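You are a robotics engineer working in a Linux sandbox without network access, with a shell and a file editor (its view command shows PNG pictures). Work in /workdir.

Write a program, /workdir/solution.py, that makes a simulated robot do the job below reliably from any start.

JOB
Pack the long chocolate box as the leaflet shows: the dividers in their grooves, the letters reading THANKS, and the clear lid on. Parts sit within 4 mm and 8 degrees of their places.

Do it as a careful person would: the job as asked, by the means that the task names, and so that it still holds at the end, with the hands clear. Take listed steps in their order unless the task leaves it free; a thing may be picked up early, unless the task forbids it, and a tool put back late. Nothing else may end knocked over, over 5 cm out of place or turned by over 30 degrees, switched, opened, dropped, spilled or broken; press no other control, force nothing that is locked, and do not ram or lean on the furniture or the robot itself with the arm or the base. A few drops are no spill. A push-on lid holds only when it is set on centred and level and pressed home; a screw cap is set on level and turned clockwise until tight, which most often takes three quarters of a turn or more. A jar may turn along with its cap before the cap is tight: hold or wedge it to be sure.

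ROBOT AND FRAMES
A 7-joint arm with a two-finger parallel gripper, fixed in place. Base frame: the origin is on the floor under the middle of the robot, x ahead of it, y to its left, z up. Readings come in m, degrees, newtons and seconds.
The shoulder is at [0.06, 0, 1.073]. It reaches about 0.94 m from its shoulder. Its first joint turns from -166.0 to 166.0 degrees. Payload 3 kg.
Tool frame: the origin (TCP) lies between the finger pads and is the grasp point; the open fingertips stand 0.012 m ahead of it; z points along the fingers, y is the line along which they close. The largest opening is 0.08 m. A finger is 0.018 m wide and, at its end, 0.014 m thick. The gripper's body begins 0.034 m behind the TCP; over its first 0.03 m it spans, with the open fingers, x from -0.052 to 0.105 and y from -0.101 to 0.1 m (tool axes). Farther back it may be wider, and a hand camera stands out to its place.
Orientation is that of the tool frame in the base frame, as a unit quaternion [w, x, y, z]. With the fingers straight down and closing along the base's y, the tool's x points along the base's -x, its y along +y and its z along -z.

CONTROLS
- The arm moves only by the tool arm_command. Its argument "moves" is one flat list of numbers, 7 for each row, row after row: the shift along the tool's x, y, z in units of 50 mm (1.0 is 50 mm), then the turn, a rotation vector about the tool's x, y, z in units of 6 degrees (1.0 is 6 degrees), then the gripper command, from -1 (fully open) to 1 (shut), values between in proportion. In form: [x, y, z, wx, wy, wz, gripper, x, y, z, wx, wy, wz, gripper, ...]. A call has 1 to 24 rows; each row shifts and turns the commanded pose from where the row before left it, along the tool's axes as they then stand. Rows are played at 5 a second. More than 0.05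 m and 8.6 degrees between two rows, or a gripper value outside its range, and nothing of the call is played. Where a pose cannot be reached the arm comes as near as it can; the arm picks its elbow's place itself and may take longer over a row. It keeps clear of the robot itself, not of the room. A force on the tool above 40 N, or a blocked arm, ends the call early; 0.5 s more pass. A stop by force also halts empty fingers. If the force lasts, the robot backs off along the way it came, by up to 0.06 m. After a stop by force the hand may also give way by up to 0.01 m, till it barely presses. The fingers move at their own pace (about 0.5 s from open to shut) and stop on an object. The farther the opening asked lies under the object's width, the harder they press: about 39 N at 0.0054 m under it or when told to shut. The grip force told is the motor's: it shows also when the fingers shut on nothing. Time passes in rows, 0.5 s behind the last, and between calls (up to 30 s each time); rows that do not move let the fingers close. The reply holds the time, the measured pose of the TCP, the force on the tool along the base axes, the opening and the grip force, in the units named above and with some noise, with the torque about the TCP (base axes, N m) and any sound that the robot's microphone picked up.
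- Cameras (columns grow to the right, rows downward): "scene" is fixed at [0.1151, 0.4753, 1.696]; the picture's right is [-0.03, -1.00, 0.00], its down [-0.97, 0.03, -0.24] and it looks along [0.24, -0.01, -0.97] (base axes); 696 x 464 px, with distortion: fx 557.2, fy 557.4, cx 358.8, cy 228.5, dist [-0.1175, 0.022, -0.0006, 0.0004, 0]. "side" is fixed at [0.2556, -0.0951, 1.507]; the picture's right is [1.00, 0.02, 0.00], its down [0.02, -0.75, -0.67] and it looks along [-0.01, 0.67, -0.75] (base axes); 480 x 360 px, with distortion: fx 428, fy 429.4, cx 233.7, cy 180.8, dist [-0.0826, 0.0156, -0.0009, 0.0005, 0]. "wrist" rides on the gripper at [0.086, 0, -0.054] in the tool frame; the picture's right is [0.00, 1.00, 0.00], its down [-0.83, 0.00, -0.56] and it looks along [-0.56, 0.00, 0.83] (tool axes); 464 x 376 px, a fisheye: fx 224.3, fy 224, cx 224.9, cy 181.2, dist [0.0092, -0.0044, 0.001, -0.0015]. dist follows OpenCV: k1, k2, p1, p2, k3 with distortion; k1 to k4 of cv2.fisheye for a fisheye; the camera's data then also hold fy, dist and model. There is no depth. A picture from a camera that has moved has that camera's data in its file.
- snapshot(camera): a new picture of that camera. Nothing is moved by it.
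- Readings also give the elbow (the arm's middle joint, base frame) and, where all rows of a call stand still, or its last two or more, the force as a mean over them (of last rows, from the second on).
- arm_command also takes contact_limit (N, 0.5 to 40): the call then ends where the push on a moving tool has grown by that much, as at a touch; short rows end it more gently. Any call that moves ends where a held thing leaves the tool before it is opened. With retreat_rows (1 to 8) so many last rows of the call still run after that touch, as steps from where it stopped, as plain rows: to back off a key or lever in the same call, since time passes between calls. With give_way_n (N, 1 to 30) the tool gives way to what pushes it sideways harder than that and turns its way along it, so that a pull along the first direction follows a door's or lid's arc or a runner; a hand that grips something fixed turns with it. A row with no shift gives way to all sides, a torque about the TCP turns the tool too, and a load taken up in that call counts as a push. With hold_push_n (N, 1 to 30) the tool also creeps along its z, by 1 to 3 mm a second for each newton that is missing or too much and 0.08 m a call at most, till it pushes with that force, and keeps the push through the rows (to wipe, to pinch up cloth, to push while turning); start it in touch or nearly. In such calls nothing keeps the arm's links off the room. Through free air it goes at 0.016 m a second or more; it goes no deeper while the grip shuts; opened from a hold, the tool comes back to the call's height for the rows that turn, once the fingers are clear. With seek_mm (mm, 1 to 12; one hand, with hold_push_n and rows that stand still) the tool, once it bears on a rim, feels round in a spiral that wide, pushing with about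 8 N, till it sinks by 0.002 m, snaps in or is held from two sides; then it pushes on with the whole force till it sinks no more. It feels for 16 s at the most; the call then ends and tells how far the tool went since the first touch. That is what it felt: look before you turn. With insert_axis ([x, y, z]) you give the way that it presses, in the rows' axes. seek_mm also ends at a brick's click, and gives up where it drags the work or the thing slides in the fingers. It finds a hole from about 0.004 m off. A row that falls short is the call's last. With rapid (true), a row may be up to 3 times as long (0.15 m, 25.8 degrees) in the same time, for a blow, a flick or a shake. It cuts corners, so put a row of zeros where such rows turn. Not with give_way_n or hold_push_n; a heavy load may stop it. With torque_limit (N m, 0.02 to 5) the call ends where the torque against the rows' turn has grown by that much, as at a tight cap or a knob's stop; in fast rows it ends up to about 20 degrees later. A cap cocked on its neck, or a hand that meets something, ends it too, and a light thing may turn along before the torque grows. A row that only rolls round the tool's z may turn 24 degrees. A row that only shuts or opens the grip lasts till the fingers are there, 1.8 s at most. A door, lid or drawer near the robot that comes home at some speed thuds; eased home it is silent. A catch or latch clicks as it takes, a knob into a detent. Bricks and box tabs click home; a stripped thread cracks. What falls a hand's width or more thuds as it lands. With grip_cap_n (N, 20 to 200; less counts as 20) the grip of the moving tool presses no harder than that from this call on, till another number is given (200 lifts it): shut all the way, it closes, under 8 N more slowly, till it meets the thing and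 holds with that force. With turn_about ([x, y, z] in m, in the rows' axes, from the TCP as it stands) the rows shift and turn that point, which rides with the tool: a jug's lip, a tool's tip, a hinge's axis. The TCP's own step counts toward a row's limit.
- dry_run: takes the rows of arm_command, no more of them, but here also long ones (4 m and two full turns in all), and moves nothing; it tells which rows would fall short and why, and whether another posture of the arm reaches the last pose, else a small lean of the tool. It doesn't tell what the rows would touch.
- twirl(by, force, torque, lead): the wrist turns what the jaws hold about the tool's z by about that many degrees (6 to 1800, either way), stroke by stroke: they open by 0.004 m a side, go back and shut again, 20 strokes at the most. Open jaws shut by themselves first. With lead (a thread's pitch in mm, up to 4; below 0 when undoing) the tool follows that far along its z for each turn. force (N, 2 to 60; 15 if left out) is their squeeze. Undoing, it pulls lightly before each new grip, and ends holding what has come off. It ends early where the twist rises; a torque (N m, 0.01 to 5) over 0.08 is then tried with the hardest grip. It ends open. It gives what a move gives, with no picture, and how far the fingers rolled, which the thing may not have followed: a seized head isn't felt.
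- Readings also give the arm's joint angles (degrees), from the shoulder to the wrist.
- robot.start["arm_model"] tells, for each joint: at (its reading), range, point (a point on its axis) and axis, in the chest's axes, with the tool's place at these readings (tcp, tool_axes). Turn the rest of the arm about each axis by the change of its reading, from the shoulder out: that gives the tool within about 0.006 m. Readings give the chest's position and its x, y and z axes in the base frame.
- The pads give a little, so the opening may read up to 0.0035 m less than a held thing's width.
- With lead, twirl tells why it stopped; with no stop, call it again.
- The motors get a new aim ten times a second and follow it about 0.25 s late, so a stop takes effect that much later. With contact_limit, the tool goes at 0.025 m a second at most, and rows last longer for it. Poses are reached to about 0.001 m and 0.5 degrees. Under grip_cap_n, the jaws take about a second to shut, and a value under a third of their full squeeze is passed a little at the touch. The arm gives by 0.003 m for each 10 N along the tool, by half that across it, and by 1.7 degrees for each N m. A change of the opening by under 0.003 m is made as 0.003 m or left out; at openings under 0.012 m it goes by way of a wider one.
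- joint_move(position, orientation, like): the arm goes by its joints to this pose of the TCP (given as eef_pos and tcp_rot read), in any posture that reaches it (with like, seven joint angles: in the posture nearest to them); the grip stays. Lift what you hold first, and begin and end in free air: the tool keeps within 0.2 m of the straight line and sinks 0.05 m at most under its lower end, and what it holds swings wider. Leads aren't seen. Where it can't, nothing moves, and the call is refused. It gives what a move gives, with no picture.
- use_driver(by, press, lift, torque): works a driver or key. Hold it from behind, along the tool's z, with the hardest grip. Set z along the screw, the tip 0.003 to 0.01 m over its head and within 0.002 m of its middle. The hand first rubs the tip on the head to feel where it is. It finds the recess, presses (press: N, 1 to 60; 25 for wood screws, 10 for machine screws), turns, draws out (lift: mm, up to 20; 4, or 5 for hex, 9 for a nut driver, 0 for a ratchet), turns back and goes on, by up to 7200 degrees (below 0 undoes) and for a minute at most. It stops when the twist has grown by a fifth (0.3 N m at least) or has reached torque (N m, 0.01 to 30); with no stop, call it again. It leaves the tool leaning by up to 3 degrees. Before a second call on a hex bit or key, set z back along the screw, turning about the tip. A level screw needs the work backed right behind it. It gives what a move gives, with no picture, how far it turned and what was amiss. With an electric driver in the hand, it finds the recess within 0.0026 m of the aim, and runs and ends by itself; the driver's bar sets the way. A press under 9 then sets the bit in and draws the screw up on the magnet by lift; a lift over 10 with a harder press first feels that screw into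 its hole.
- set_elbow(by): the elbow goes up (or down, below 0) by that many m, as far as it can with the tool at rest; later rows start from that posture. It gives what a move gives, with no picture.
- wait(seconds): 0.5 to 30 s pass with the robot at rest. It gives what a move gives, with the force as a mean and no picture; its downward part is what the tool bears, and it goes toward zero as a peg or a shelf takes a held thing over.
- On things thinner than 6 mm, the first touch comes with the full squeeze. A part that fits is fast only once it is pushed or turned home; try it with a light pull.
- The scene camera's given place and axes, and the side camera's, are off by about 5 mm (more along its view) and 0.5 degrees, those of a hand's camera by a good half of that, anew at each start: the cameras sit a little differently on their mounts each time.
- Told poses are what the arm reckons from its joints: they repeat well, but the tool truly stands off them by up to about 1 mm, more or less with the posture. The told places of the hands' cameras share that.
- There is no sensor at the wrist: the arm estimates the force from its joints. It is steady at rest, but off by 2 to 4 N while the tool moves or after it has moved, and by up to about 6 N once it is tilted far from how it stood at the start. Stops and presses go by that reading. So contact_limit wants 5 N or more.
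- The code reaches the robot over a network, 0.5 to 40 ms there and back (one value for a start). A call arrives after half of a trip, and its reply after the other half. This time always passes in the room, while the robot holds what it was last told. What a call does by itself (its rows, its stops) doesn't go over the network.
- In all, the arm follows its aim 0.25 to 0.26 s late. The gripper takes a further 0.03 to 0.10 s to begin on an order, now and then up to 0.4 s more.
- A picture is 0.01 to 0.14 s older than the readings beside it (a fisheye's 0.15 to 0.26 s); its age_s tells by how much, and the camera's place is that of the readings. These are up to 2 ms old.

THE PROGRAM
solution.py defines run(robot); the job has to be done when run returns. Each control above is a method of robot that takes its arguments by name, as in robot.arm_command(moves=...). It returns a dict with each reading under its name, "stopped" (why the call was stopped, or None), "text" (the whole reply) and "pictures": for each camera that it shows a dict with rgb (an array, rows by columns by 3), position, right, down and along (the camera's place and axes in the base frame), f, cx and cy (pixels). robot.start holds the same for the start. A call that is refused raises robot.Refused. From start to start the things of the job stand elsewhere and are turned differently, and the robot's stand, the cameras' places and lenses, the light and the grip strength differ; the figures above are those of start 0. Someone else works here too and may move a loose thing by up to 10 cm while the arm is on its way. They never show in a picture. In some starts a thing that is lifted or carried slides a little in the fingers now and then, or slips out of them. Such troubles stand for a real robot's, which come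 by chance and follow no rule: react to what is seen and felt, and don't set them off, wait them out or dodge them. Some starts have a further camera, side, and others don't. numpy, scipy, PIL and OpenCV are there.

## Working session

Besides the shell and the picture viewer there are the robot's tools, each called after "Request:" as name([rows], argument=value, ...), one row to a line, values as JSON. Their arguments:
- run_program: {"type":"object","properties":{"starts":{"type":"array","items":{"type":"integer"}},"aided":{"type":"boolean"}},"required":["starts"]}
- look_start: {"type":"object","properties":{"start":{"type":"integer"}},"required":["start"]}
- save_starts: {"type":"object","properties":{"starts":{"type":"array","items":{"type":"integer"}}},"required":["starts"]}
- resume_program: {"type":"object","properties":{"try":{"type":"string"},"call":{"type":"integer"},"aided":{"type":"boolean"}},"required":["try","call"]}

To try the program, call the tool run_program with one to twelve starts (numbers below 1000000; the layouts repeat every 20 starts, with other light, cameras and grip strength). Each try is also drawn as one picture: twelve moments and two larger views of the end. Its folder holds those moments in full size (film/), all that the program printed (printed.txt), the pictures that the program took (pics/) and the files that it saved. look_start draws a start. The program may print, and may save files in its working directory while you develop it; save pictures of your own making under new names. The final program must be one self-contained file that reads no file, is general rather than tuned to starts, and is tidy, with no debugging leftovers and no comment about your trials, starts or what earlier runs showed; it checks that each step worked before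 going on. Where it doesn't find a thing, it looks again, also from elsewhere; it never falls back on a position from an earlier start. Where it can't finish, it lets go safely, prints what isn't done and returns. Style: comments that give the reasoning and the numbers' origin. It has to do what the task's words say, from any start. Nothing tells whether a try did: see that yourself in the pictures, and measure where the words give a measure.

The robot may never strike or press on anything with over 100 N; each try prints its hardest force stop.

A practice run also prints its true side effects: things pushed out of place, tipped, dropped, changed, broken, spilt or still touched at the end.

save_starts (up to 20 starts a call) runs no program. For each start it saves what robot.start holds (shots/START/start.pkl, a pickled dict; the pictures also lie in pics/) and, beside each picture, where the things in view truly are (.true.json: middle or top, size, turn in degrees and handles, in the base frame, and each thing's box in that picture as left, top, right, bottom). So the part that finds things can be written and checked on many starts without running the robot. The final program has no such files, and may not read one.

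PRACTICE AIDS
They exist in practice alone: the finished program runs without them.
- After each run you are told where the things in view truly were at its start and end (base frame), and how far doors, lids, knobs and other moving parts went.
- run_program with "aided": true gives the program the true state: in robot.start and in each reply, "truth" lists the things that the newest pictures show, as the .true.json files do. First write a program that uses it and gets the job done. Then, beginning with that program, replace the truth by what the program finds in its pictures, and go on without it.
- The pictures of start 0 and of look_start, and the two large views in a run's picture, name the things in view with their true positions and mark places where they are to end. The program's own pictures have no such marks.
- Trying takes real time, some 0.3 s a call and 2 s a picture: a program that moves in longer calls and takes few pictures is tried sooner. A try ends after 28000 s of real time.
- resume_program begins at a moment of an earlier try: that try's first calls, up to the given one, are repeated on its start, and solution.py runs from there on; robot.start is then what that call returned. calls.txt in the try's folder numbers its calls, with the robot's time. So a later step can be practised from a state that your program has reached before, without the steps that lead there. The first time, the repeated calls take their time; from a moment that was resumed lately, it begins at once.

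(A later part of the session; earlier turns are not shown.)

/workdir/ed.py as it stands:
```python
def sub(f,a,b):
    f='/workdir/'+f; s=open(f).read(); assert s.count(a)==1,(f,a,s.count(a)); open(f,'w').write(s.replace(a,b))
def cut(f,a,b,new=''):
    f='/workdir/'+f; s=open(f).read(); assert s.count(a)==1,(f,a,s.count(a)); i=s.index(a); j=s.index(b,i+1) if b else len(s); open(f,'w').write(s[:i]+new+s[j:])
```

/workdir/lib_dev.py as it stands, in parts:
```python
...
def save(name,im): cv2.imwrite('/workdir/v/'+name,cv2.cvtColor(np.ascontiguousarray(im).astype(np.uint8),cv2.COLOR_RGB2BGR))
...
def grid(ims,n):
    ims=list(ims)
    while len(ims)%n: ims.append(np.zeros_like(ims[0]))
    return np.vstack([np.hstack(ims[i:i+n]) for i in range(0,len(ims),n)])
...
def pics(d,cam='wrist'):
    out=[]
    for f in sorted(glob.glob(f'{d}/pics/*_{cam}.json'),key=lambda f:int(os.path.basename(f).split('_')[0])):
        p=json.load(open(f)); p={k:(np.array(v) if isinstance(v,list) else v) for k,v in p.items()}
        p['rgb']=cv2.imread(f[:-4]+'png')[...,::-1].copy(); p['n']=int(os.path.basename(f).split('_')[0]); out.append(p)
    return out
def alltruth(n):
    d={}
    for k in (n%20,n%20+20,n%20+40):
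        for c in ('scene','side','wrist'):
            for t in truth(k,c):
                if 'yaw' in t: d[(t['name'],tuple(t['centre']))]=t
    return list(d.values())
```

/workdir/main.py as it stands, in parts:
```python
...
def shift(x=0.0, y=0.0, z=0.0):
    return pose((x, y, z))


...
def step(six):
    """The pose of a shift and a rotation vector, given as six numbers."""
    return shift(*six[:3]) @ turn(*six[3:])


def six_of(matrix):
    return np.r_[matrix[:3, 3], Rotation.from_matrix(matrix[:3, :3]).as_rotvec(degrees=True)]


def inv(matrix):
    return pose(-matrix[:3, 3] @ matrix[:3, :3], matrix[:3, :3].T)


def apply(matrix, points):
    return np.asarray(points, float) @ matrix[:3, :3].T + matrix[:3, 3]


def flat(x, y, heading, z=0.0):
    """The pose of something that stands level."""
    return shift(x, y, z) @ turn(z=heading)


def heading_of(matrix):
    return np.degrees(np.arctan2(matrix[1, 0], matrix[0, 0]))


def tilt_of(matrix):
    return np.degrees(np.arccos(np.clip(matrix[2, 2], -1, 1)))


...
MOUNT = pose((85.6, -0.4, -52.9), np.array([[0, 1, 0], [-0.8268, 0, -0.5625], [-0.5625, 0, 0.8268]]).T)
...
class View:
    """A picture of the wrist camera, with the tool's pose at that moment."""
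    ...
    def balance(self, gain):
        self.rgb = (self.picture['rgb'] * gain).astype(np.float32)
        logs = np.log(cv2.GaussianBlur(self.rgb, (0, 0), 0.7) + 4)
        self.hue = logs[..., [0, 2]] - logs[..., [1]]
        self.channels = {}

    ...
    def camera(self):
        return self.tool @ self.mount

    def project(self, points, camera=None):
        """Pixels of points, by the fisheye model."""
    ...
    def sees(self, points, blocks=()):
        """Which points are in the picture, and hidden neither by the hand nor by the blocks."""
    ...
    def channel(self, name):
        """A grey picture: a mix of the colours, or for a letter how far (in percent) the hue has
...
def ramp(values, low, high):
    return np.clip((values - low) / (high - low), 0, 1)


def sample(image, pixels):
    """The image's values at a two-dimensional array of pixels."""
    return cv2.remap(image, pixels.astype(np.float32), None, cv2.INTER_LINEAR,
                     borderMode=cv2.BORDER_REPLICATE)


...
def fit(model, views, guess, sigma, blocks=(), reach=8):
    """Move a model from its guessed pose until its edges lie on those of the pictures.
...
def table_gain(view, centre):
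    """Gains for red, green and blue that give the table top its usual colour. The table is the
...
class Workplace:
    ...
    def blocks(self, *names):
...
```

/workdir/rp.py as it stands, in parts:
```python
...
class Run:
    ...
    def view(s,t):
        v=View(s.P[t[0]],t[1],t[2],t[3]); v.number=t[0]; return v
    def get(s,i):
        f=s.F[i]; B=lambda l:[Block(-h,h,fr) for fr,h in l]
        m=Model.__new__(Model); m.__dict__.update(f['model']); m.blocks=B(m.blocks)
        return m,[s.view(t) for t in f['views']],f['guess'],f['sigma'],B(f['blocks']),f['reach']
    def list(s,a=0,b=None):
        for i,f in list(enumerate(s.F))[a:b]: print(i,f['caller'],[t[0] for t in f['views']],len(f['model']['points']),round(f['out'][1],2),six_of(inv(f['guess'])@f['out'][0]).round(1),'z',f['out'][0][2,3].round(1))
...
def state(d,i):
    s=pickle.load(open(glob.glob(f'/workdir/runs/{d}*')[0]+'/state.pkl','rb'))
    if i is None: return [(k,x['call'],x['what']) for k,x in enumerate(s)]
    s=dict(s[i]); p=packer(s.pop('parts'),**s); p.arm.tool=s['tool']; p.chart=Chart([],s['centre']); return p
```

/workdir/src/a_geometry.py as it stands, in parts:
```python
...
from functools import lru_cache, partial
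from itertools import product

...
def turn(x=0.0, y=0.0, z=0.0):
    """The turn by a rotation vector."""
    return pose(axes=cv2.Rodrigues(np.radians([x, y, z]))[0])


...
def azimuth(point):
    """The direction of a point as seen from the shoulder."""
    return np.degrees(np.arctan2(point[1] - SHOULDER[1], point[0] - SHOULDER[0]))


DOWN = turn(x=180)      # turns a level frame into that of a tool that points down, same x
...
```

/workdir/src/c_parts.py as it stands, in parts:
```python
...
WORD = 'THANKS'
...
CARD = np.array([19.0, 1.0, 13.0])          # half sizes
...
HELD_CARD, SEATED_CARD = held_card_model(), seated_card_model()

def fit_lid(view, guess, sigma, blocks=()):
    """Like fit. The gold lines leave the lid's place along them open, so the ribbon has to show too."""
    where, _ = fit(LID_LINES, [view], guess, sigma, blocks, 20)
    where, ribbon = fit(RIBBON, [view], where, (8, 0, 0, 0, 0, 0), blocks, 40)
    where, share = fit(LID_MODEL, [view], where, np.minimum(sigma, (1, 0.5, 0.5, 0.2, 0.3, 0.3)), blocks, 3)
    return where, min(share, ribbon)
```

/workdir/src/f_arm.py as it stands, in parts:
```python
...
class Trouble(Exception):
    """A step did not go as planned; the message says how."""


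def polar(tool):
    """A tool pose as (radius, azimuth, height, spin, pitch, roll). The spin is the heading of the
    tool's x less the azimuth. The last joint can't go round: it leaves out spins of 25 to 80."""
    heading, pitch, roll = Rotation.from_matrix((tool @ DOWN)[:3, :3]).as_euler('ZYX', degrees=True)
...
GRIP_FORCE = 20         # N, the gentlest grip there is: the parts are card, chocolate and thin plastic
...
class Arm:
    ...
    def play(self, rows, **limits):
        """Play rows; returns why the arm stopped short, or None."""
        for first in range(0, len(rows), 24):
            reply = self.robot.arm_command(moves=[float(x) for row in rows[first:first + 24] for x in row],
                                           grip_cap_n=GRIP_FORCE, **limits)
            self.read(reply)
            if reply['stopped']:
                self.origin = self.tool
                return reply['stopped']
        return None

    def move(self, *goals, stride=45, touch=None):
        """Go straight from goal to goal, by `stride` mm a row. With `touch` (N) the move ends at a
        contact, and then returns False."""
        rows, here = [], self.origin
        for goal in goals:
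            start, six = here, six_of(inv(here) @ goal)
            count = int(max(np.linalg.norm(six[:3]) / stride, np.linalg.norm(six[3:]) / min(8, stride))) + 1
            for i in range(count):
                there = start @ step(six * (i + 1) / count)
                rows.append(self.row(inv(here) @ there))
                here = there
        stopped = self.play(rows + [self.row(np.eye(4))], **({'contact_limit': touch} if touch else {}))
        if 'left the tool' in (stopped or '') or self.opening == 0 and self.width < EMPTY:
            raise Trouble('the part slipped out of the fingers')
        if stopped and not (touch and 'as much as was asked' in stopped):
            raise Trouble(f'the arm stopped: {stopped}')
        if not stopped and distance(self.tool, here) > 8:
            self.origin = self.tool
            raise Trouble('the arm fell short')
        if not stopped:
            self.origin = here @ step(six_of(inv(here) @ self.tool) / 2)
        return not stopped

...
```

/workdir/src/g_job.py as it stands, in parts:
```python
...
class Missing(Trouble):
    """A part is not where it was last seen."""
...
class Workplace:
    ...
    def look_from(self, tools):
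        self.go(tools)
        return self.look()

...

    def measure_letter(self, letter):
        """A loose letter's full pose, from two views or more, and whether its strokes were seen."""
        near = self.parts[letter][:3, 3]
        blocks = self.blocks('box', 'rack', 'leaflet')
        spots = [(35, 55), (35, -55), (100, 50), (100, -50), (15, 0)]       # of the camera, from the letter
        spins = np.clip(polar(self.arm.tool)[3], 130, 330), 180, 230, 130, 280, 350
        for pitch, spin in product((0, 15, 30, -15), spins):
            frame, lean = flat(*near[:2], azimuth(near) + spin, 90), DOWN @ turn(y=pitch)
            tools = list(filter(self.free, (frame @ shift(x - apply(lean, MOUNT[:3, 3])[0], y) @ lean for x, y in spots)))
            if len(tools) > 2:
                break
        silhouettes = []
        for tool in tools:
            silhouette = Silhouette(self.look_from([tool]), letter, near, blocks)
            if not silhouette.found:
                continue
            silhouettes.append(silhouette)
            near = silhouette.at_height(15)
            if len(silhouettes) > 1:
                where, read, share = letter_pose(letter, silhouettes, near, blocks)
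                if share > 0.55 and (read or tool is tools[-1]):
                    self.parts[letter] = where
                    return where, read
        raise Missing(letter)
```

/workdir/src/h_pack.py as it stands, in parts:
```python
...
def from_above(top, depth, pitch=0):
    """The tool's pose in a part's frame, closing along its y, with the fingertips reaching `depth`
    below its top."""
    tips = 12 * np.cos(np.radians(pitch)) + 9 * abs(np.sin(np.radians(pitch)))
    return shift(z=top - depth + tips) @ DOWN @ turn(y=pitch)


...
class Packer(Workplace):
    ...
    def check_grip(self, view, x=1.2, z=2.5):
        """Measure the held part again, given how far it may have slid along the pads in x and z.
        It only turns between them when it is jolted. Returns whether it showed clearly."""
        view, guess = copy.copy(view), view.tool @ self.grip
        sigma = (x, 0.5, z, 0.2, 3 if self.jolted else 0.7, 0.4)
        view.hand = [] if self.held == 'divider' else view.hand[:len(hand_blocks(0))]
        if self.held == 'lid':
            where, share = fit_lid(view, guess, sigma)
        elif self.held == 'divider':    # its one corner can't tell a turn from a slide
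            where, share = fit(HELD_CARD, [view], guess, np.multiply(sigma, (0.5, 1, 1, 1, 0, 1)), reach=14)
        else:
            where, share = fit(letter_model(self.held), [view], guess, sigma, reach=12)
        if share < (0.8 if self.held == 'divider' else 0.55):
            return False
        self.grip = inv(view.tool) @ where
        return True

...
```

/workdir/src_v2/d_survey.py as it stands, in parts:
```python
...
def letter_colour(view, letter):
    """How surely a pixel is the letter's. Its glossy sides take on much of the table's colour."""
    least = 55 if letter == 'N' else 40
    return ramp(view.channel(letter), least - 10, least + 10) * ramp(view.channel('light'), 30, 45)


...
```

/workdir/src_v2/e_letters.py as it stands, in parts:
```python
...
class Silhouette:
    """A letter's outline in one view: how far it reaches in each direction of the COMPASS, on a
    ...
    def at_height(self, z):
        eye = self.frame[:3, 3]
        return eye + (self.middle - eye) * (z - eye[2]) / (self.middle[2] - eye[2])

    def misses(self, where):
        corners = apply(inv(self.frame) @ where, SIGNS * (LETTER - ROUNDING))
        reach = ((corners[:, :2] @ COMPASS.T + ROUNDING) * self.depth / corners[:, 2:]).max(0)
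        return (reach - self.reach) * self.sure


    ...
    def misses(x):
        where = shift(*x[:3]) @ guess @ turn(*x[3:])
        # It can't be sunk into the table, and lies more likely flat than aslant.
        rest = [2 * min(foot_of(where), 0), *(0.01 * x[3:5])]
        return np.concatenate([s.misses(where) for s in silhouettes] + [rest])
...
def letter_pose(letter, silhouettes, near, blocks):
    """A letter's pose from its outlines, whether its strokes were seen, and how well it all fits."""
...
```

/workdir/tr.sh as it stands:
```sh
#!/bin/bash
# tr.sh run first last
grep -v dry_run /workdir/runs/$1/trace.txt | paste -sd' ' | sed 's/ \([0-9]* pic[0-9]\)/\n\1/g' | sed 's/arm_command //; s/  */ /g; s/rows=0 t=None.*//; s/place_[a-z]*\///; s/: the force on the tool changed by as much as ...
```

```bash
cd /workdir && python - <<'E'
from ed import *
sub('src/c_parts.py','''def fit_lid(view''','''def fit_held_card(view, guess, sigma):
    """Like fit. An edge in the background could be taken for the card's corner, so its end is first
    followed down to where it stops being more yellow than what lies to both sides of it."""
    slides = np.arange(-16, 16, 0.25)
    lines = [[(CARD[0] - 0.5, y, -CARD[2] - slide) for slide in slides] for y in (0, 2.5, -2.5)]
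    middle, left, right = sample(view.channel('yellow'), view.project(apply(guess, lines)))
    ridge = middle - np.maximum(left, right)
    end = np.argmax(np.cumsum(ridge - max(np.percentile(ridge, 75) / 2, 6))[20:-20]) + 20
    card, beyond = slice(end - 20, end - 4), slice(end + 6, end + 20)
    if min(ridge[card].min(), middle[card].min() - middle[beyond].max()) < 8:
        return guess, 0.0
    return fit(HELD_CARD, [view], guess @ shift(z=-slides[end]), sigma, reach=2)


def fit_lid(view''')
sub('src/h_pack.py',"fit(HELD_CARD, [view], guess, np.multiply(sigma, (0.5, 1, 1, 1, 0, 1)), reach=14)","fit_held_card(view, guess, np.multiply(sigma, (0.5, 1, 1, 1, 0, 1)))")
E
python build.py log; cat > t.py <<'E'
from rp import *
import glob
for d in sorted(glob.glob('runs/01[67]_*')):
    r=Run(d.split('/')[1]); o=[]
    for i,f in enumerate(r.F):
        if 'check_grip' in f['caller'] and len(f['model']['points'])==len(HELD_CARD.points):
            m,vs,g,s,b,_=r.get(i); vs[0].hand=[]
            w,sh=fit_held_card(vs[0],g,s)
            a,b=six_of(inv(g)@f['out'][0]),six_of(inv(g)@w)
            o.append(f"{i}:{a[2]:.1f}({f['out'][1]:.1f})>{b[2]:.1f}({sh:.1f})" if abs(a[2]-b[2])>.4 or sh<.8 else f'{b[2]:.1f}')
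    print(d[5:],' '.join(o))
P=pics('runs/022_start117'); v=View(P[9],1.5,MOUNT@step([2.73,-1.68,-0.63,-0.04,0.34,-0.06]),1); v.balance(table_gain(v,v.tool[:2,3])); v.hand=[]
g=v.tool@inv(from_above(13,15)); w,sh=fit_held_card(v,g,(.6,.5,2.5,.2,0,.4)); print(six_of(inv(g)@w).round(2),sh)
E
python t.py
```

```text
016_start100 
016_start101 
016_start102 
016_start103 
016_start105 
016_start109 
016_start110 
016_start111 
017_start100 1.0 0.5 -1.0 -0.3 -1.3 109:0.0(1.0)>0.0(0.0)
017_start102 -0.1 -0.0 -0.7 -1.1 0.0 118:0.0(1.0)>0.0(0.0)
017_start105 0.2 -0.4 -0.6 -1.5 35:-0.0(1.0)>-1.5(1.0) 0.1 -0.0 -0.1 -1.3 49:-0.0(1.0)>-2.3(1.0) -0.1 114:0.0(1.0)>0.0(0.0)
017_start109 0.8 0.3 1.4 -2.3 35:-0.0(1.0)>-1.8(1.0) -0.0
017_start112 1.3 -0.3 -0.3 -0.7 0.4 101:0.0(1.0)>0.0(0.0)
017_start113 -0.3 17:-0.0(1.0)>-2.3(1.0) -1.9 -0.3 -0.4 -0.5 -0.8
017_start114 -0.4 0.3 -0.9 -0.7 -1.0 105:0.0(0.9)>0.0(0.0)
017_start115 -1.0 -0.3 -0.2 -0.2 35:-0.0(1.0)>-2.0(1.0) 0.1 -5.1 45:-0.0(1.0)>-1.3(1.0) -0.0 111:0.0(1.0)>0.0(0.0)
[-0.14 -0.13  0.11 -0.    0.   -0.02] 1.0
```

```bash
cd /workdir && cat runs/017_start113/printed.txt; cat > t.py <<'E'
from rp import *
print(state('017_start113',None))
p=state('017_start113',-1)
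for k,v in p.parts.items(): print(k,v[:3,3].round(),round(heading_of(v)),round(tilt_of(v)))
r=Run('017_start113')
for i,f in list(enumerate(r.F))[-14:]: print(i,f['caller'],[t[0] for t in f['views']],round(f['out'][1],2),f['out'][0][:3,3].round(),round(heading_of(f['out'][0])),round(tilt_of(f['out'][0])))
print([ (t['name'],t['centre'],t.get('yaw')) for t in alltruth(13) if 'blue' in t['name'] or 'leaf' in t['name']])
n=len(r.P); save('a.png',grid([x['rgb'] for x in r.P[-22:-16]],3))
E
python t.py; ./tr.sh 017_start113 235 275 | cut -c1-150
```

```text
place_divider 0 : the divider did not go in
place_letter A : the A did not go in
place_letter N : there is no way to take the N
place_letter N : the N is not to be seen
place_letter N : the N is not to be seen
place_letter N : the N is not to be seen
place_letter N : the N is not to be seen
FAILED gave up
[(0, 0, ('survey',)), (1, 23, ('place_divider', 0)), (2, 62, ('place_divider', 1)), (3, 83, ('place_divider', 2)), (4, 104, ('place_divider', 3)), (5, 125, ('place_divider', 4)), (6, 146, ('place_letter', 'T')), (7, 174, ('place_letter', 'H')), (8, 202, ('place_letter', 'A')), (9, 241, ('place_letter', 'N'))]
leaflet [395. 588.   0.] -46 0
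box [276. 377.   0.] -124 0
rack [117. 652.  -0.] -9 0
lid [348. 550.  16.] -49 0
N [625. 435.  15.] 0 0
K [365. 185.  15.] 0 0
S [212. 510.  15.] 0 0
58 place_letter/insert/refit [41] 0.97 [276. 377.  -1.] -124 0
59 place_letter/confirm/refit [42] 0.84 [277. 377.  -0.] -124 0
60 attempt/place_letter/confirm [42] 1.0 [306. 420.  16.] -124 1
61 fetch_letter/measure_letter/letter_pose [43, 44] 0.98 [299. 202.  11.] 27 1
62 place_letter/fetch_letter/take_letter [45] 0.95 [299. 201.  12.] 27 1
63 place_letter/insert/refit [46] 0.91 [276. 377.  -1.] -124 0
64 place_letter/insert/check_grip [46] 0.84 [314. 432.  62.] -125 0
65 place_letter/insert/refit [47] 0.93 [276. 376.  -0.] -124 0
66 place_letter/insert/refit [48] 0.89 [276. 377.  -0.] -124 0
67 place_letter/insert/check_grip [48] 0.84 [314. 432.  58.] -125 2
68 place_letter/insert/refit [49] 0.91 [276. 377.  -0.] -124 0
69 place_letter/confirm/refit [50] 0.83 [276. 377.   0.] -124 0
70 attempt/place_letter/confirm [50] 1.0 [287. 392.  18.] -124 2
71 fetch_letter/measure_letter/letter_pose [51, 52] 0.96 [627. 436.  11.] 97 1
[('blue letter chocolate', [0.626, 0.438, 0.732], -83.0), ('chocolate leaflet', [0.462, 0.655, 0.853], -46.0), ('blue letter chocolate', [0.627, 0.438, 0.732], -83.0)]
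235 pic49 insert rows=24 t=329.3 p=[0.2885, 0.393, 0.7661] f=[-1.1, 0.1, -0.7] w=0.0286 
236 pic49 insert rows=14 t=332.7 p=[0.2867, 0.3936, 0.754] f=[-2.0, 0.1, 0.5] w=0.0289 stopped in row 14 TOUCH miss [-0.6 0. -0.5 0.1 0.2 0.2]
237 pic49 insert/release/set_opening rows=2 t=333.9 p=[0.2867, 0.3935, 0.754] f=[-1.9, 0.2, 0.3] w=0.0377 
238 pic49 insert/release/lift rows=4 t=335.2 p=[0.2868, 0.393, 0.7951] f=[-1.2, 0.0, -0.9] w=0.0377 miss [ 0.4 -0.4 -0.1 0. 0. 0. ]
240 pic49 confirm/lo/go rows=3 t=336.4 p=[0.344, 0.4142, 0.7949] f=[-1.5, 0.2, 0.7] w=0.0377 miss [ 0.4 -0.5 0.2 -0.1 0.1 -0. ]
241 pic50 snapshot confirm/lo 
242 pic50 fetch_letter/set_opening rows=2 t=337.7 p=[0.3439, 0.4142, 0.795] f=[-1.5, 0.2, 0.7] w=0.0799 
244 pic50 fetch_letter/measure_letter/look_from/go rows=24 t=343.3 p=[0.6063, 0.3631, 0.81] f=[0.1, -0.8, 0.9] w=0.0799 
245 pic50 fetch_letter/measure_letter/look_from/go rows=1 t=344.0 p=[0.6062, 0.363, 0.8099] f=[0.0, -0.8, 0.6] w=0.0799 miss [ 0.9 -0. 0.1 0. 0. 0. ]
246 pic51 snapshot fetch_letter/measure_letter/look_from 
248 pic51 fetch_letter/measure_letter/look_from/go rows=3 t=345.4 p=[0.6602, 0.3969, 0.8094] f=[-1.7, -0.2, -0.1] w=0.0799 miss [-0.6 -0.1 0.6 0. -0.1
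249 pic52 snapshot fetch_letter/measure_letter/look_from 
250 pic52 fetch_letter/set_opening rows=2 t=347.1 p=[0.6604, 0.3968, 0.8096] f=[-1.7, 0.0, -0.1] w=0.0799 
252 pic52 fetch_letter/measure_letter/look_from/go rows=3 t=348.6 p=[0.5981, 0.359, 0.8104] f=[-1.3, -0.3, -1.4] w=0.0799 miss [-0. 0.3 -0.4 -0.3 0.1 
253 pic53 snapshot fetch_letter/measure_letter/look_from 
255 pic53 fetch_letter/measure_letter/look_from/go rows=3 t=349.9 p=[0.653, 0.394, 0.8097] f=[-1.5, 0.8, 0.8] w=0.0799 miss [ 0. -0.3 0.3 -0. -0.3 0.1
256 pic54 snapshot fetch_letter/measure_letter/look_from 
258 pic54 search/look_from/go rows=24 t=355.6 p=[0.5817, 0.3864, 0.9045] f=[-1.6, 1.0, 0.2] w=0.0799 
259 pic54 search/look_from/go rows=5 t=357.1 p=[0.6185, 0.4173, 0.9133] f=[-3.5, -0.6, 0.8] w=0.0799 miss [ 0.8 -0. 0.6 -0.2 -0.1 -0.1]
260 pic55 snapshot search/look_from 
262 pic55 search/look_from/go rows=5 t=358.8 p=[0.6112, 0.425, 0.9143] f=[-2.9, 0.6, 0.4] w=0.0799 miss [-0.4 0.1 -0.8 0.1 -0.3 0.2]
263 pic56 snapshot search/look_from 
264 pic56 fetch_letter/set_opening rows=2 t=360.0 p=[0.6112, 0.425, 0.9143] f=[-2.8, 0.6, 0.3] w=0.0799 
266 pic56 fetch_letter/measure_letter/look_from/go rows=24 t=365.6 p=[0.5994, 0.3667, 0.8218] f=[-1.5, 0.1, 1.1] w=0.0799 
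267 pic56 fetch_letter/measure_letter/look_from/go rows=4 t=366.9 p=[0.5979, 0.359, 0.8097] f=[-1.4, 0.8, 0.7] w=0.0799 miss [ 0. 0.2 0.3 0.3 -0.1 0. 
268 pic57 snapshot fetch_letter/measure_letter/look_from 
270 pic57 fetch_letter/measure_letter/look_from/go rows=3 t=368.4 p=[0.6532, 0.394, 0.81] f=[-2.1, 0.5, 0.0] w=0.0799 miss [ 0.1 -0.2 -0. -0.1 -0.2 -0
271 pic58 snapshot fetch_letter/measure_letter/look_from 
273 pic58 search/look_from/go rows=24 t=374.0 p=[0.5813, 0.3863, 0.9076] f=[-1.5, 0.3, 1.0] w=0.0799 
274 pic58 search/look_from/go rows=5 t=375.5 p=[0.6187, 0.4181, 0.9167] f=[-2.7, 1.4, 1.4] w=0.0799 miss [ 0.1 0.1 0. -0. -0.1 -0.1]
275 pic59 snapshot search/look_from 
```

View /workdir/v/a.png

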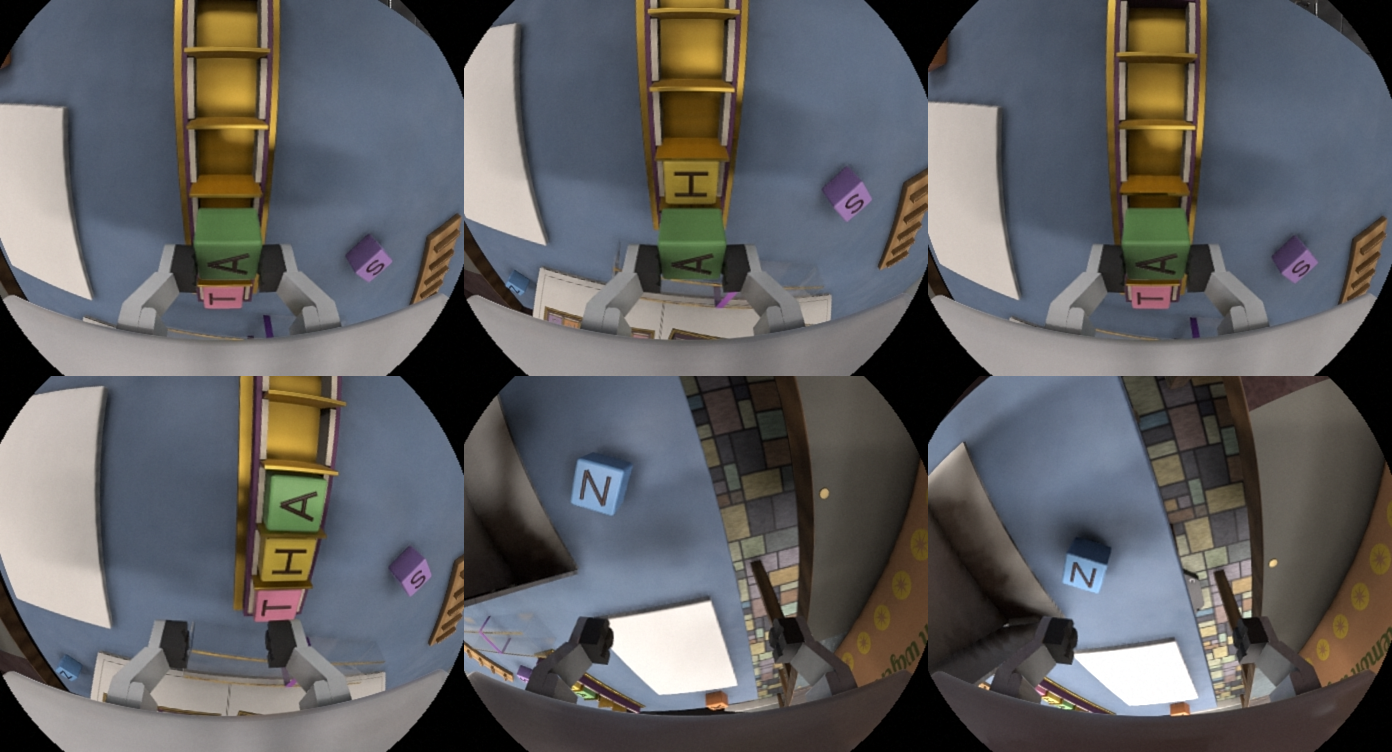

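```bash
cd /workdir && cat src/e_letters.py; cat > t.py <<'E'
from rp import *
p=state('017_start113',-1); r=Run('017_start113')
ims=[]
for n in (51,52,53,54,57,58):
    v=View(r.P[n],80,p.mount,1); v.balance(table_gain(v,v.tool[:2,3]))
    s=Silhouette(v,'N',np.array([627,436,11.]),p.blocks('box','rack','leaflet')); print(n,s.found,table_gain(v,v.tool[:2,3]).round(2))
    ims.append(cv2.resize(np.hstack([v.rgb.clip(0,255),np.repeat(v.channel('N').clip(0,100)[...,None]*2.5,3,2)]),None,fx=.6,fy=.6))
save('a.png',grid(ims,2))
o=[]
for n in range(20):
    T=alltruth(n); L=[t for t in T if 'leaf' in t['name']]
    if not L: continue
    F=flat(L[0]['centre'][0]*1e3,L[0]['centre'][1]*1e3,L[0]['yaw'])@shift(y=-67)
    for t in {t['name']:t for t in T}.values():
        if 'letter' in t['name']:
            q=apply(inv(F),np.array(t['centre'])*1e3)[:2]
            if q[1]>-90: o.append(tuple(q.round().astype(int).tolist()))
print(sorted(o,key=lambda q:abs(q[0])))
E
python t.py
```

```text
# ------------------------------------------------------------------------ measuring a letter

ROUNDING = 1.5          # of a letter's edges
PIPING = 12.4           # the height of the strokes over its middle
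COMPASS = np.array([(np.cos(a), np.sin(a)) for a in np.radians(np.arange(0, 360, 11.25))])


class Silhouette:
    """A letter's outline in one view: how far it reaches in each direction of the COMPASS, on a
    plane through its rough place that faces the camera."""

    def __init__(self, view, letter, near, blocks):
        eye = view.camera[:3, 3]
        self.view, self.depth = view, np.linalg.norm(near - eye)
        ahead = (near - eye) / self.depth
        right = np.cross(view.camera[:3, 1], ahead)
        right /= np.linalg.norm(right)
        self.frame = pose(eye, np.column_stack([right, np.cross(ahead, right), ahead]))
        line = np.arange(-50, 50.1, 0.5)
        plane = np.stack(np.meshgrid(line, line), -1)
        points = apply(self.frame, np.dstack([plane, np.full(plane.shape[:2], self.depth)]))
        seen = view.sees(points, blocks)
        mask = (sample(letter_colour(view, letter), view.project(points)) > 0.5) & seen
        mask = ndimage.binary_fill_holes(ndimage.binary_opening(mask, np.ones((3, 3))))
        labels, _ = ndimage.label(ndimage.binary_opening(mask, np.ones((7, 7))))
        sizes = np.bincount(labels.ravel(), np.exp(-(plane ** 2).sum(-1) / 30 ** 2).ravel(), 2)
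        patch = labels == sizes[1:].argmax() + 1
        patch = ndimage.binary_dilation(patch, iterations=3, mask=mask)
        self.found = 450 < patch.sum() * 0.25 < 2200        # mm^2; a face has 750 to 900
        if self.found:
            reaches = plane[patch] @ COMPASS.T
            self.reach = reaches.max(0) + 0.15
            # Where something covers the letter, the patch's border is not the letter's.
            self.sure = ndimage.binary_erosion(seen, iterations=3)[patch][reaches.argmax(0)]
            self.middle = apply(self.frame, (*2 * self.reach @ COMPASS / len(COMPASS), self.depth))

    def at_height(self, z):
        eye = self.frame[:3, 3]
        return eye + (self.middle - eye) * (z - eye[2]) / (self.middle[2] - eye[2])

    def misses(self, where):
        corners = apply(inv(self.frame) @ where, SIGNS * (LETTER - ROUNDING))
        reach = ((corners[:, :2] @ COMPASS.T + ROUNDING) * self.depth / corners[:, 2:]).max(0)
        return (reach - self.reach) * self.sure


def foot_of(where):
    """The height of a letter's lowest point."""
    return apply(where, SIGNS * (LETTER - ROUNDING))[:, 2].min() - ROUNDING


def fit_silhouettes(silhouettes, guess):
    """The pose near a guess whose outlines suit best, after the cost of its misses."""
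    def misses(x):
        where = shift(*x[:3]) @ guess @ turn(*x[3:])
        # It can't be sunk into the table, and lies more likely flat than aslant.
        rest = [2 * min(foot_of(where), 0), *(0.01 * x[3:5])]
        return np.concatenate([s.misses(where) for s in silhouettes] + [rest])
    best = least_squares(misses, np.zeros(6), loss='cauchy', f_scale=0.6, max_nfev=25)
    return best.cost, shift(*best.x[:3]) @ guess @ turn(*best.x[3:])


def facing(where, view):
    """The cosine between a frame's z axis and the way to the camera."""
    towards = view.camera[:3, 3] - apply(where, (0, 0, LETTER[2]))
    return towards @ where[:3, 2] / np.linalg.norm(towards)


def legibility(letter, where, view):
    """How well the top face, at this pose, correlates with the letter's strokes."""
    face = np.stack(np.meshgrid(*[np.arange(-12, 12.1, 0.75)] * 2), -1)
    points = apply(where, np.dstack([face, np.full(face.shape[:2], PIPING)]))
    seen = view.sees(points)
    if facing(where, view) < 0.25 or seen.mean() < 0.6:
        return 0.0
    ink = ramp(-stroke_distance(letter, face), -2.2, -0.6)[seen]
    light = sample(view.channel('light'), view.project(points))[seen]
    # A bare face has next to no contrast; the added 4 grey levels keep its noise from correlating.
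    return -np.mean((ink - ink.mean()) * (light - light.mean())) / (ink.std() * np.hypot(light.std(), 4))


def read_letter(letter, shapes, views):
    """Of the poses that have the outline of one of the shapes, the one that the strokes show, and
    whether they show at all. If not, they are taken to be on the face that was seen least."""
    options = [shape @ turn(x=flip) @ turn(z=spin) for shape in shapes for flip in (0, 180) for spin in (0, 90, 180, 270)]
    scores = [max(legibility(letter, option, view) for view in views) for option in options]
    if max(scores) > 0.45:
        return options[int(np.argmax(scores))], True
    return min(options[:8], key=lambda option: max(facing(option, view) for view in views)), False


def stroke_edges(letter):
    edges = []
    for a, b in segments_of(letter):
        across = np.array([a[1] - b[1], b[0] - a[0]]) / np.linalg.norm(b - a)
        for share in np.linspace(0, 1, int(np.linalg.norm(b - a) / 1.5) + 2)[1:-1]:
            for s in (1, -1):
                point = a + share * (b - a) + s * 1.15 * across
                if stroke_distance(letter, point + s * across) > 1.9:
                    edges.append(((*point - 0.01 * (b - a), PIPING), (*point + 0.01 * (b - a), PIPING), 1,
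                                  (*s * across, 0), 'light'))
    return edges


def letter_model(letter, strokes=True):
    edges = body_edges(LETTER, 0.3 * ROUNDING, (10, 10, 8), letter) + (stroke_edges(letter) if strokes else [])
    return Model(edges, [Block(2 - LETTER, LETTER - 2)])


def letter_pose(letter, silhouettes, near, blocks):
    """A letter's pose from its outlines, whether its strokes were seen, and how well it all fits."""
    views = [silhouette.view for silhouette in silhouettes]
    rough = min((fit_silhouettes(silhouettes, flat(*near[:2], spin, near[2])) for spin in (0, 22, 45, 67)),
                key=lambda result: result[0])[1]
    # It is nearly a cube, so any of its axes may be the short one.
    shapes = sorted((fit_silhouettes(silhouettes, rough @ axis) for axis in (turn(), turn(x=90), turn(y=90))),
                    key=lambda result: result[0])
    where, read = read_letter(letter, [shape for _, shape in shapes], views)
    where, share = fit(letter_model(letter, read), views, where, (2, 2, 2, 8, 8, 3), blocks, 6)
    # Tilts of a few degrees are errors of the fit: a letter either lies flat or is propped up.
    up = np.abs(where[2, :3]).argmax()
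    axis = where[:3, up] * np.sign(where[2, up])
    if axis[2] > np.cos(np.radians(6)):
        where = pose(where[:3, 3], turn(*np.degrees(np.cross(axis, (0, 0, 1))))[:3, :3] @ where[:3, :3])
    foot = foot_of(where)
    for ground in (0, 8):       # the table, or the setting board
        if abs(foot - ground) < 3:
            where = raised(where, ground - foot)
    return where, read, share

51 True [1. 1. 1.]
52 True [1.   0.99 1.  ]
53 True [1. 1. 1.]
54 False [1. 1. 1.]
57 True [1. 1. 1.]
58 False [1. 1. 1.]
[(130, -79), (204, -65), (207, -74), (249, -33), (261, -2), (264, -56), (271, 35), (300, -68)]
```

View /workdir/v/a.png

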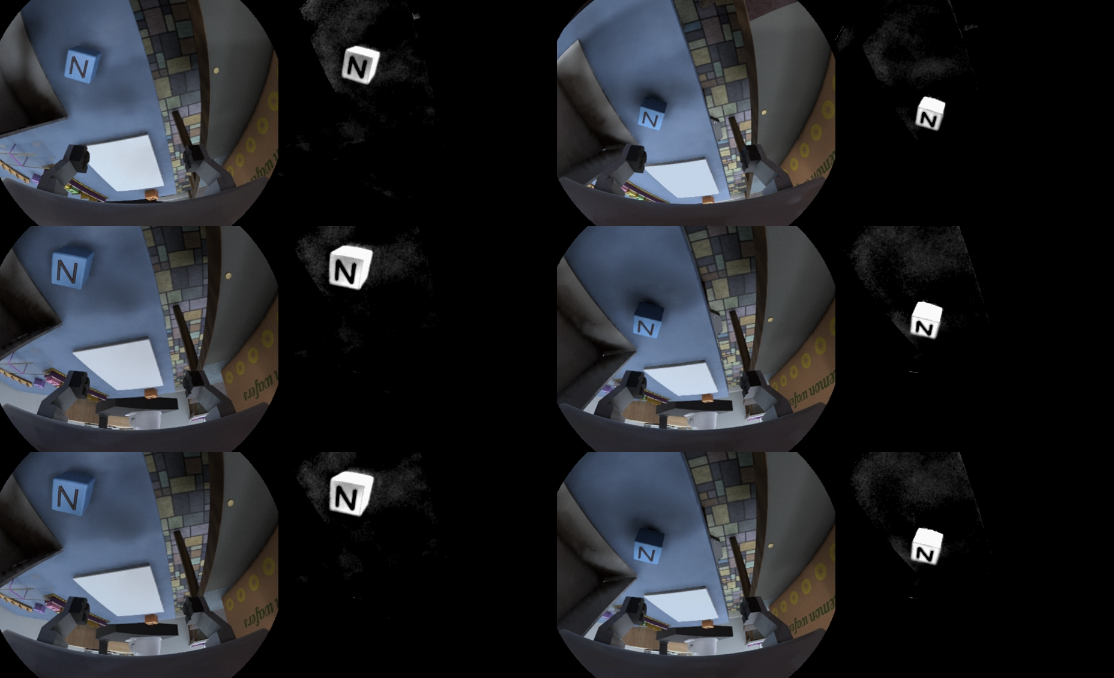

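```bash
cd /workdir && cat > t.py <<'E'
from rp import *
p=state('017_start113',-1); r=Run('017_start113')
import inspect
print(inspect.getsource(letter_colour))
for n in (52,54):
    v=View(r.P[n],80,p.mount,1); v.balance(table_gain(v,v.tool[:2,3]))
    near=np.array([627,436,11.])
    for b in (p.blocks('box','rack','leaflet'),[]):
        s=Silhouette(v,'N',near,b); print(n,s.found,v.camera[:3,3].round(),apply(inv(p.parts['leaflet']),v.camera[:3,3]).round())
    line = np.arange(-50, 50.1, 0.5); plane = np.stack(np.meshgrid(line, line), -1)
    points = apply(s.frame, np.dstack([plane, np.full(plane.shape[:2], s.depth)]))
    m=sample(letter_colour(v,'N'),v.project(points)); print((m>.5).sum()/4, v.sees(points).mean())
    save(f'b{n}.png',np.repeat(m[...,None]*255,3,2))
E
python t.py; cat src/d_survey.py
```

```text
def letter_colour(view, letter):
    """How surely a pixel is the letter's. Its glossy sides take on much of the table's colour."""
    least = 55 if letter == 'N' else 40
    return ramp(view.channel(letter), least - 10, least + 10) * ramp(view.channel('light'), 30, 45)

52 True [736. 439. 143.] [343. 144. 143.]
52 True [736. 439. 143.] [343. 144. 143.]
559.25 0.9685651345263732
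54 False [739. 442. 119.] [343. 147. 119.]
54 False [739. 442. 119.] [343. 147. 119.]
511.0 1.0

# --------------------------------------------------------------------------------------- survey

def table_gain(view, centre):
    """Gains for red, green and blue that give the table top its usual colour. The table is the
    commonest colour around the middle of the work."""
    grid = np.mgrid[-250:250:5, -250:250:5, 0:1].reshape(3, 100, 100).transpose(1, 2, 0) + (*centre, 0)
    pixels, seen = view.project(grid), view.sees(grid)
    colours, hues = sample(view.rgb, pixels)[seen], sample(view.hue, pixels)[seen]
    bluish = hues[:, 1] - hues[:, 0] > np.percentile(hues[:, 1] - hues[:, 0], 80) - 0.08
    return TABLE_RGB / np.median(colours[bluish], 0)


def likeness(view, name, width):
    """How like the named colour each pixel is, from 0 to 1."""
    return np.exp(-0.5 * ((view.hue - np.float32(HUES[name])) ** 2).sum(-1) / width ** 2)


def whiteness(view):
    return ramp(likeness(view, 'white', 0.12), 0.1, 0.5) * ramp(view.channel('light'), 100, 140)


def tableness(view):
    return ramp(likeness(view, 'table', 0.08), 0.2, 0.6) * ramp(view.channel('light'), 30, 50)


def gold_lines(view):
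    yellow = view.channel('yellow')
    return ramp(cv2.GaussianBlur(yellow, (0, 0), 0.7) - cv2.medianBlur(yellow, 5), 2, 12)


def letter_colour(view, letter):
    """How surely a pixel is the letter's. Its glossy sides take on much of the table's colour."""
    least = 55 if letter == 'N' else 40
    return ramp(view.channel(letter), least - 10, least + 10) * ramp(view.channel('light'), 30, 45)


class Chart:
    """The table seen from straight above, put together from several views."""
    CELL, REACH = 2.5, 600

    def __init__(self, views, centre):
        self.views, self.origin = views, np.subtract(centre, self.REACH)
        line = np.arange(0, 2 * self.REACH, self.CELL)
        self.xy = np.stack(np.meshgrid(line, line), -1) + self.origin
        self.blocks, self.lookups = [], {}

    def hide(self, blocks):
        self.blocks, self.lookups = self.blocks + blocks, {}

    def lookup(self, view, height):
        """The pixel and the weight of each cell, worked out on a coarser grid."""
        size = self.xy.shape[:2]
        coarse = cv2.resize(self.xy, None, fx=0.25, fy=0.25, interpolation=cv2.INTER_AREA)
        points = np.dstack([coarse, np.full(coarse.shape[:2], height)])
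        seen = view.sees(points, self.blocks + [block.grown(4) for block in view.hand])
        # Things far out in a picture are small and seen from the side: they count less.
        weight = seen * (300 / np.linalg.norm(points - view.camera[:3, 3], axis=-1)) ** 4
        return cv2.resize(view.project(points), size), cv2.resize(weight, size)

    def layer(self, measure, height):
        """A measure of the pictures at that height, as a mean of the views that see the spot."""
        if height not in self.lookups:
            self.lookups[height] = [self.lookup(view, height) for view in self.views]
        total = sum(sample(measure(view).astype(np.float32), pixels) * weight
                    for view, (pixels, weight) in zip(self.views, self.lookups[height]))
        return (total / (sum(weight for _, weight in self.lookups[height]) + 1e-3)).astype(np.float32)

    def covered(self, where, x, y):
        """The cells under a rectangle of half sizes x and y."""
        return (np.abs((self.xy - where[:2, 3]) @ levelled(where)[:2, :2]) < (x, y)).all(-1)

    def peaks(self, score, count, apart):
        """The cells and scores of the best places, each some mm from the better ones."""
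        score, found = score.copy(), []
        for _ in range(count):
            cell = np.unravel_index(score.argmax(), score.shape)
            found.append((cell, score[cell]))
            score[np.linalg.norm(self.xy - self.xy[cell], axis=-1) < apart] = -np.inf
        return found

    def match(self, probes, span, count=3):
        """The level poses that suit a template best. A probe is (layer, weight, rectangles); the
        layer's mean over the rectangles (x0, x1, y0, y1) goes into the score with that weight."""
        size = len(self.xy)
        best, angles = np.full((size, size), -np.inf), np.zeros((size, size))
        for angle in np.arange(0, span, 3.0):
            matrix = cv2.getRotationMatrix2D((size / 2, size / 2), angle, 1)
            score = np.zeros((size, size), np.float32)
            for layer, weight, rectangles in probes:
                turned = cv2.warpAffine(layer, matrix, (size, size))
                for rectangle in rectangles:
                    x0, x1, y0, y1 = np.round(np.divide(rectangle, self.CELL)).astype(int)
                    mean = cv2.blur(turned, (x1 - x0 + 1, y1 - y0 + 1), anchor=(0, 0))
                    score += weight / len(rectangles) * np.roll(mean, (-y0, -x0), (0, 1))
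            score = cv2.warpAffine(score, matrix, (size, size), flags=cv2.WARP_INVERSE_MAP)
            angles[score > best] = angle
            best = np.maximum(best, score)
        return [flat(*self.xy[cell], angles[cell]) for cell, _ in self.peaks(best, count, 25)]

    def find(self, model, probes, least, span=180, height=0.0):
        """The best match whose edges then fit the pictures too, or None."""
        for guess in self.match(probes, span):
            where, share = fit(model, self.views, guess @ shift(z=height), (5, 5, 2, 0, 0, 2), self.blocks, 6)
            if share > least:
                return where
        return None


def block_probes(layer, x, y):
    """A template: the layer is high on a rectangle, and low along its sides and ends."""
    return [(layer, 1, [(-x, x, -y, y)]),
            (layer, -0.5, [(-x, x, y + 5, y + 12), (-x, x, -y - 12, -y - 5)]),
            (layer, -0.5, [(x + 5, x + 12, -y, y), (-x - 12, -x - 5, -y, y)])]


def find_leaflet(chart):
    white, table = chart.layer(whiteness, 0), chart.layer(tableness, 0)
    return chart.find(LEAFLET, [(white, 1.5, [(-205, 205, 5, 30)]), (table, 0.5, [(-205, 205, -20, -5)]),
                                (white, -1, [(-205, 205, -20, -5)]),
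                                (white, -0.7, [(218, 240, 0, 20), (-240, -218, 0, 20)])], 0.75, 360)


def find_box(chart, taken):
    solid = chart.layer(lambda view: 1 - np.maximum(tableness(view), whiteness(view)), 10)
    gold = chart.layer(lambda view: ramp(-view.hue[..., 1], 0.35, 0.7), 10)
    return chart.find(BOX, block_probes(solid * ~taken, 115, 29) + block_probes(0.5 * gold, 115, 29), 0.42)


def find_rack(chart, taken):
    warm = chart.layer(lambda view: ramp(view.hue[..., 0] - view.hue[..., 1], 0.1, 0.4), 10)
    return chart.find(RACK, block_probes(warm * ~taken, 30, 90), 0.55)


def find_lid(chart, taken):
    lines = chart.layer(gold_lines, 32) * ~taken
    ribbon = chart.layer(lambda view: ramp(view.channel('violet'), 20, 50), 32)
    return chart.find(LID_MODEL, [(lines, 1, [(-108, 108, 22, 25), (-108, 108, -25, -22)]),
                                  (lines, -1, [(-108, 108, -15, 15)]), (ribbon, 0.3, [(-3, 3, -22, 22)])],
                      0.4, height=LID[2])


def bare_table(chart):
    """The cells where the table top shows: blue patches larger than any tile of the floor."""
    labels, _ = ndimage.label(ndimage.binary_opening(chart.layer(tableness, 0) > 0.6, np.ones((3, 3))))
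    return (labels > 0) & (np.bincount(labels.ravel())[labels] * chart.CELL ** 2 > 80 ** 2)


def find_letter(chart, letter, allowed):
    """Likely places of a letter, the best first: letter-sized patches of its colour."""
    colour = chart.layer(lambda view: letter_colour(view, letter), 22)
    inner, outer = cv2.blur(colour, (11, 11)), cv2.blur(colour, (27, 27))
    score = (inner - 1.5 * outer) * allowed
    return [chart.xy[cell] for cell, value in chart.peaks(score, 3, 40) if value > 0.15]
```

```bash
cd /workdir && cp -r src src_v3 && grep -l UNCONF runs/01[67]*/printed.txt; python - <<'E'
from ed import *
# ---- vision
sub('src/c_parts.py','''    slides = np.arange(-16, 16, 0.25)
    lines = [[(CARD[0] - 0.5, y, -CARD[2] - slide) for slide in slides] for y in (0, 2.5, -2.5)]
    middle, left, right = sample(view.channel('yellow'), view.project(apply(guess, lines)))
''','''    slides = np.outer(np.arange(-16, 16, 0.25), (1, 0, 0) if sigma[0] > sigma[2] else (0, 0, -1))
    lines = [slides + (CARD[0] - 0.5, y, 0.5 - CARD[2]) for y in (0, 2.5, -2.5)]
    middle, left, right = sample(view.channel('yellow'), view.project(apply(guess, lines)))
''')
sub('src/c_parts.py',"guess @ shift(z=-slides[end]), sigma","guess @ shift(*slides[end]), sigma")
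sub('src/d_survey.py','''def letter_colour(view, letter):''','''def letter_colour(view, letter, darkest=30):''')
sub('src/d_survey.py',"ramp(view.channel('light'), 30, 45)\n\n\nclass Chart","ramp(view.channel('light'), darkest, 1.5 * darkest)\n\n\nclass Chart")
sub('src/e_letters.py',"sample(letter_colour(view, letter), view","sample(letter_colour(view, letter, 14), view")
# ---- arm
sub('src/f_arm.py','''    """A step did not go as planned; the message says how."""
''','''    """A step did not go as planned; the message says how."""


class Slipped(Trouble):
    """The held part has left the fingers."""
''')
sub('src/f_arm.py',"raise Trouble('the part slipped out of the fingers')","raise Slipped('the part slipped out of the fingers')")
sub('src/f_arm.py','''            reply = self.robot.arm_command(moves=[float(x) for row in rows[first:first + 24] for x in row],
                                           grip_cap_n=GRIP_FORCE, **limits)
''','''            try:
                reply = self.robot.arm_command(moves=[float(x) for row in rows[first:first + 24] for x in row],
                                               grip_cap_n=GRIP_FORCE, **limits)
            except self.robot.Refused as refusal:
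                raise Trouble(f'the arm refused: {refusal}') from refusal
''')
sub('src/a_geometry.py',"import product","import islice, product")
# ---- workplace
cut('src/g_job.py','    def measure_letter(self, letter):',"        raise Missing(letter)",'''    def close_views(self, near):
        """Pictures of a spot from some 140 mm, from one side and the other."""
        spots = [(35, 55), (35, -55), (100, 50), (100, -50), (15, 0)]       # of the camera
        spins = np.clip(polar(self.arm.tool)[3], 130, 330), 180, 230, 130, 280, 350
        for pitch, spin in product((0, 15, 30, -15), spins):
            frame, lean = flat(*near[:2], azimuth(near) + spin, 90), DOWN @ turn(y=pitch)
            tools = list(filter(self.free, (frame @ shift(x - apply(lean, MOUNT[:3, 3])[0], y) @ lean for x, y in spots)))
            for tool in tools if len(tools) > 1 else ():
                with suppress(NoWay):
                    yield self.look_from([tool])

    def measure_letter(self, letter):
        """A loose letter's full pose, from two views or more, and whether its strokes were seen."""
        near, silhouettes = self.parts[letter][:3, 3], []
        blocks = self.blocks('box', 'rack', 'leaflet')
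        for count, view in enumerate(islice(self.close_views(near), 7)):
            silhouette = Silhouette(view, letter, near, blocks)
            if silhouette.found:
                silhouettes.append(silhouette)
                near = silhouette.at_height(15)
                if len(silhouettes) > 1:
                    where, read, share = letter_pose(letter, silhouettes, near, blocks)
                    if share > 0.55 and (read or count > 3):
                        self.parts[letter] = where
                        return where, read
            elif count > 1 and not silhouettes:
                break
''')
E
cat ed.py; tail -8 src/g_job.py; python build.py log; cat > t.py <<'E'
from rp import *
import glob,main
old=lambda v,l,d=30,f=main.letter_colour: f(v,l,30)
new=main.letter_colour
for d in sorted(glob.glob('runs/017_*')):
    r=Run(d.split('/')[1]); o=[]
    for i,f in enumerate(r.F):
        if f['caller'].endswith('letter_pose'):
            m,vs,g,s,b,_=r.get(i); L=[n for n in m.names if n in WORD][0]; near=f['out'][0][:3,3]
            c=[]
            for fn in (old,new):
                main.letter_colour=fn
                S=[x for x in (Silhouette(v,L,near,b) for v in vs) if x.found]
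                c.append((len(S),np.mean([np.abs(x.misses(f['out'][0])).mean() for x in S]) if S else 9))
            o.append(f"{L}{c[0][1]:.1f}>{c[1][1]:.1f}"+('' if c[0][0]==c[1][0] else f'[{c[0][0]}>{c[1][0]}]'))
    print(d[-3:],' '.join(o))
E
python t.py
```

```text
def sub(f,a,b):
    f='/workdir/'+f; s=open(f).read(); assert s.count(a)==1,(f,a,s.count(a)); open(f,'w').write(s.replace(a,b))
def cut(f,a,b,new=''):
    f='/workdir/'+f; s=open(f).read(); assert s.count(a)==1,(f,a,s.count(a)); i=s.index(a); j=s.index(b,i+1) if b else len(s); open(f,'w').write(s[:i]+new+s[j:])
                    where, read, share = letter_pose(letter, silhouettes, near, blocks)
                    if share > 0.55 and (read or count > 3):
                        self.parts[letter] = where
                        return where, read
            elif count > 1 and not silhouettes:
                break
        raise Missing(letter)

100 T0.4>0.4 T0.3>0.3 H0.7>0.7 H0.5>0.5 A0.3>0.3 N0.5>0.5 K0.6>0.6 S0.4>0.4
102 T0.3>0.3 H0.5>0.5 A0.5>0.5 N0.4>0.4 N1.3>1.3 N1.7>1.7 N1.5>1.5 N1.5>1.5 N1.1>1.1 K0.8>0.8 S0.2>0.2 S0.3>0.3
105 T0.4>0.4 H0.5>0.5 A0.2>0.2 N0.7>0.7 N0.5>0.5 K0.6>0.6 S0.2>0.2
109 
112 T0.3>0.3 T0.3>0.3 H0.5>0.5 A0.6>0.5 A0.5>0.5 N0.8>0.8 K0.6>0.6 S0.3>0.3
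113 T0.3>0.3 H0.6>0.6 A0.3>0.3 N2.0>0.5
114 T0.3>0.3 T0.4>0.4 H0.6>0.6 A0.3>0.3 N0.3>0.3 K0.8>0.8 S0.3>0.3
115 T0.3>0.3 T0.3>0.3 H0.7>0.7 H0.5>0.5 A0.4>0.4 A0.3>0.3 N0.3>0.3 K0.6>0.6 S0.5>0.5
```

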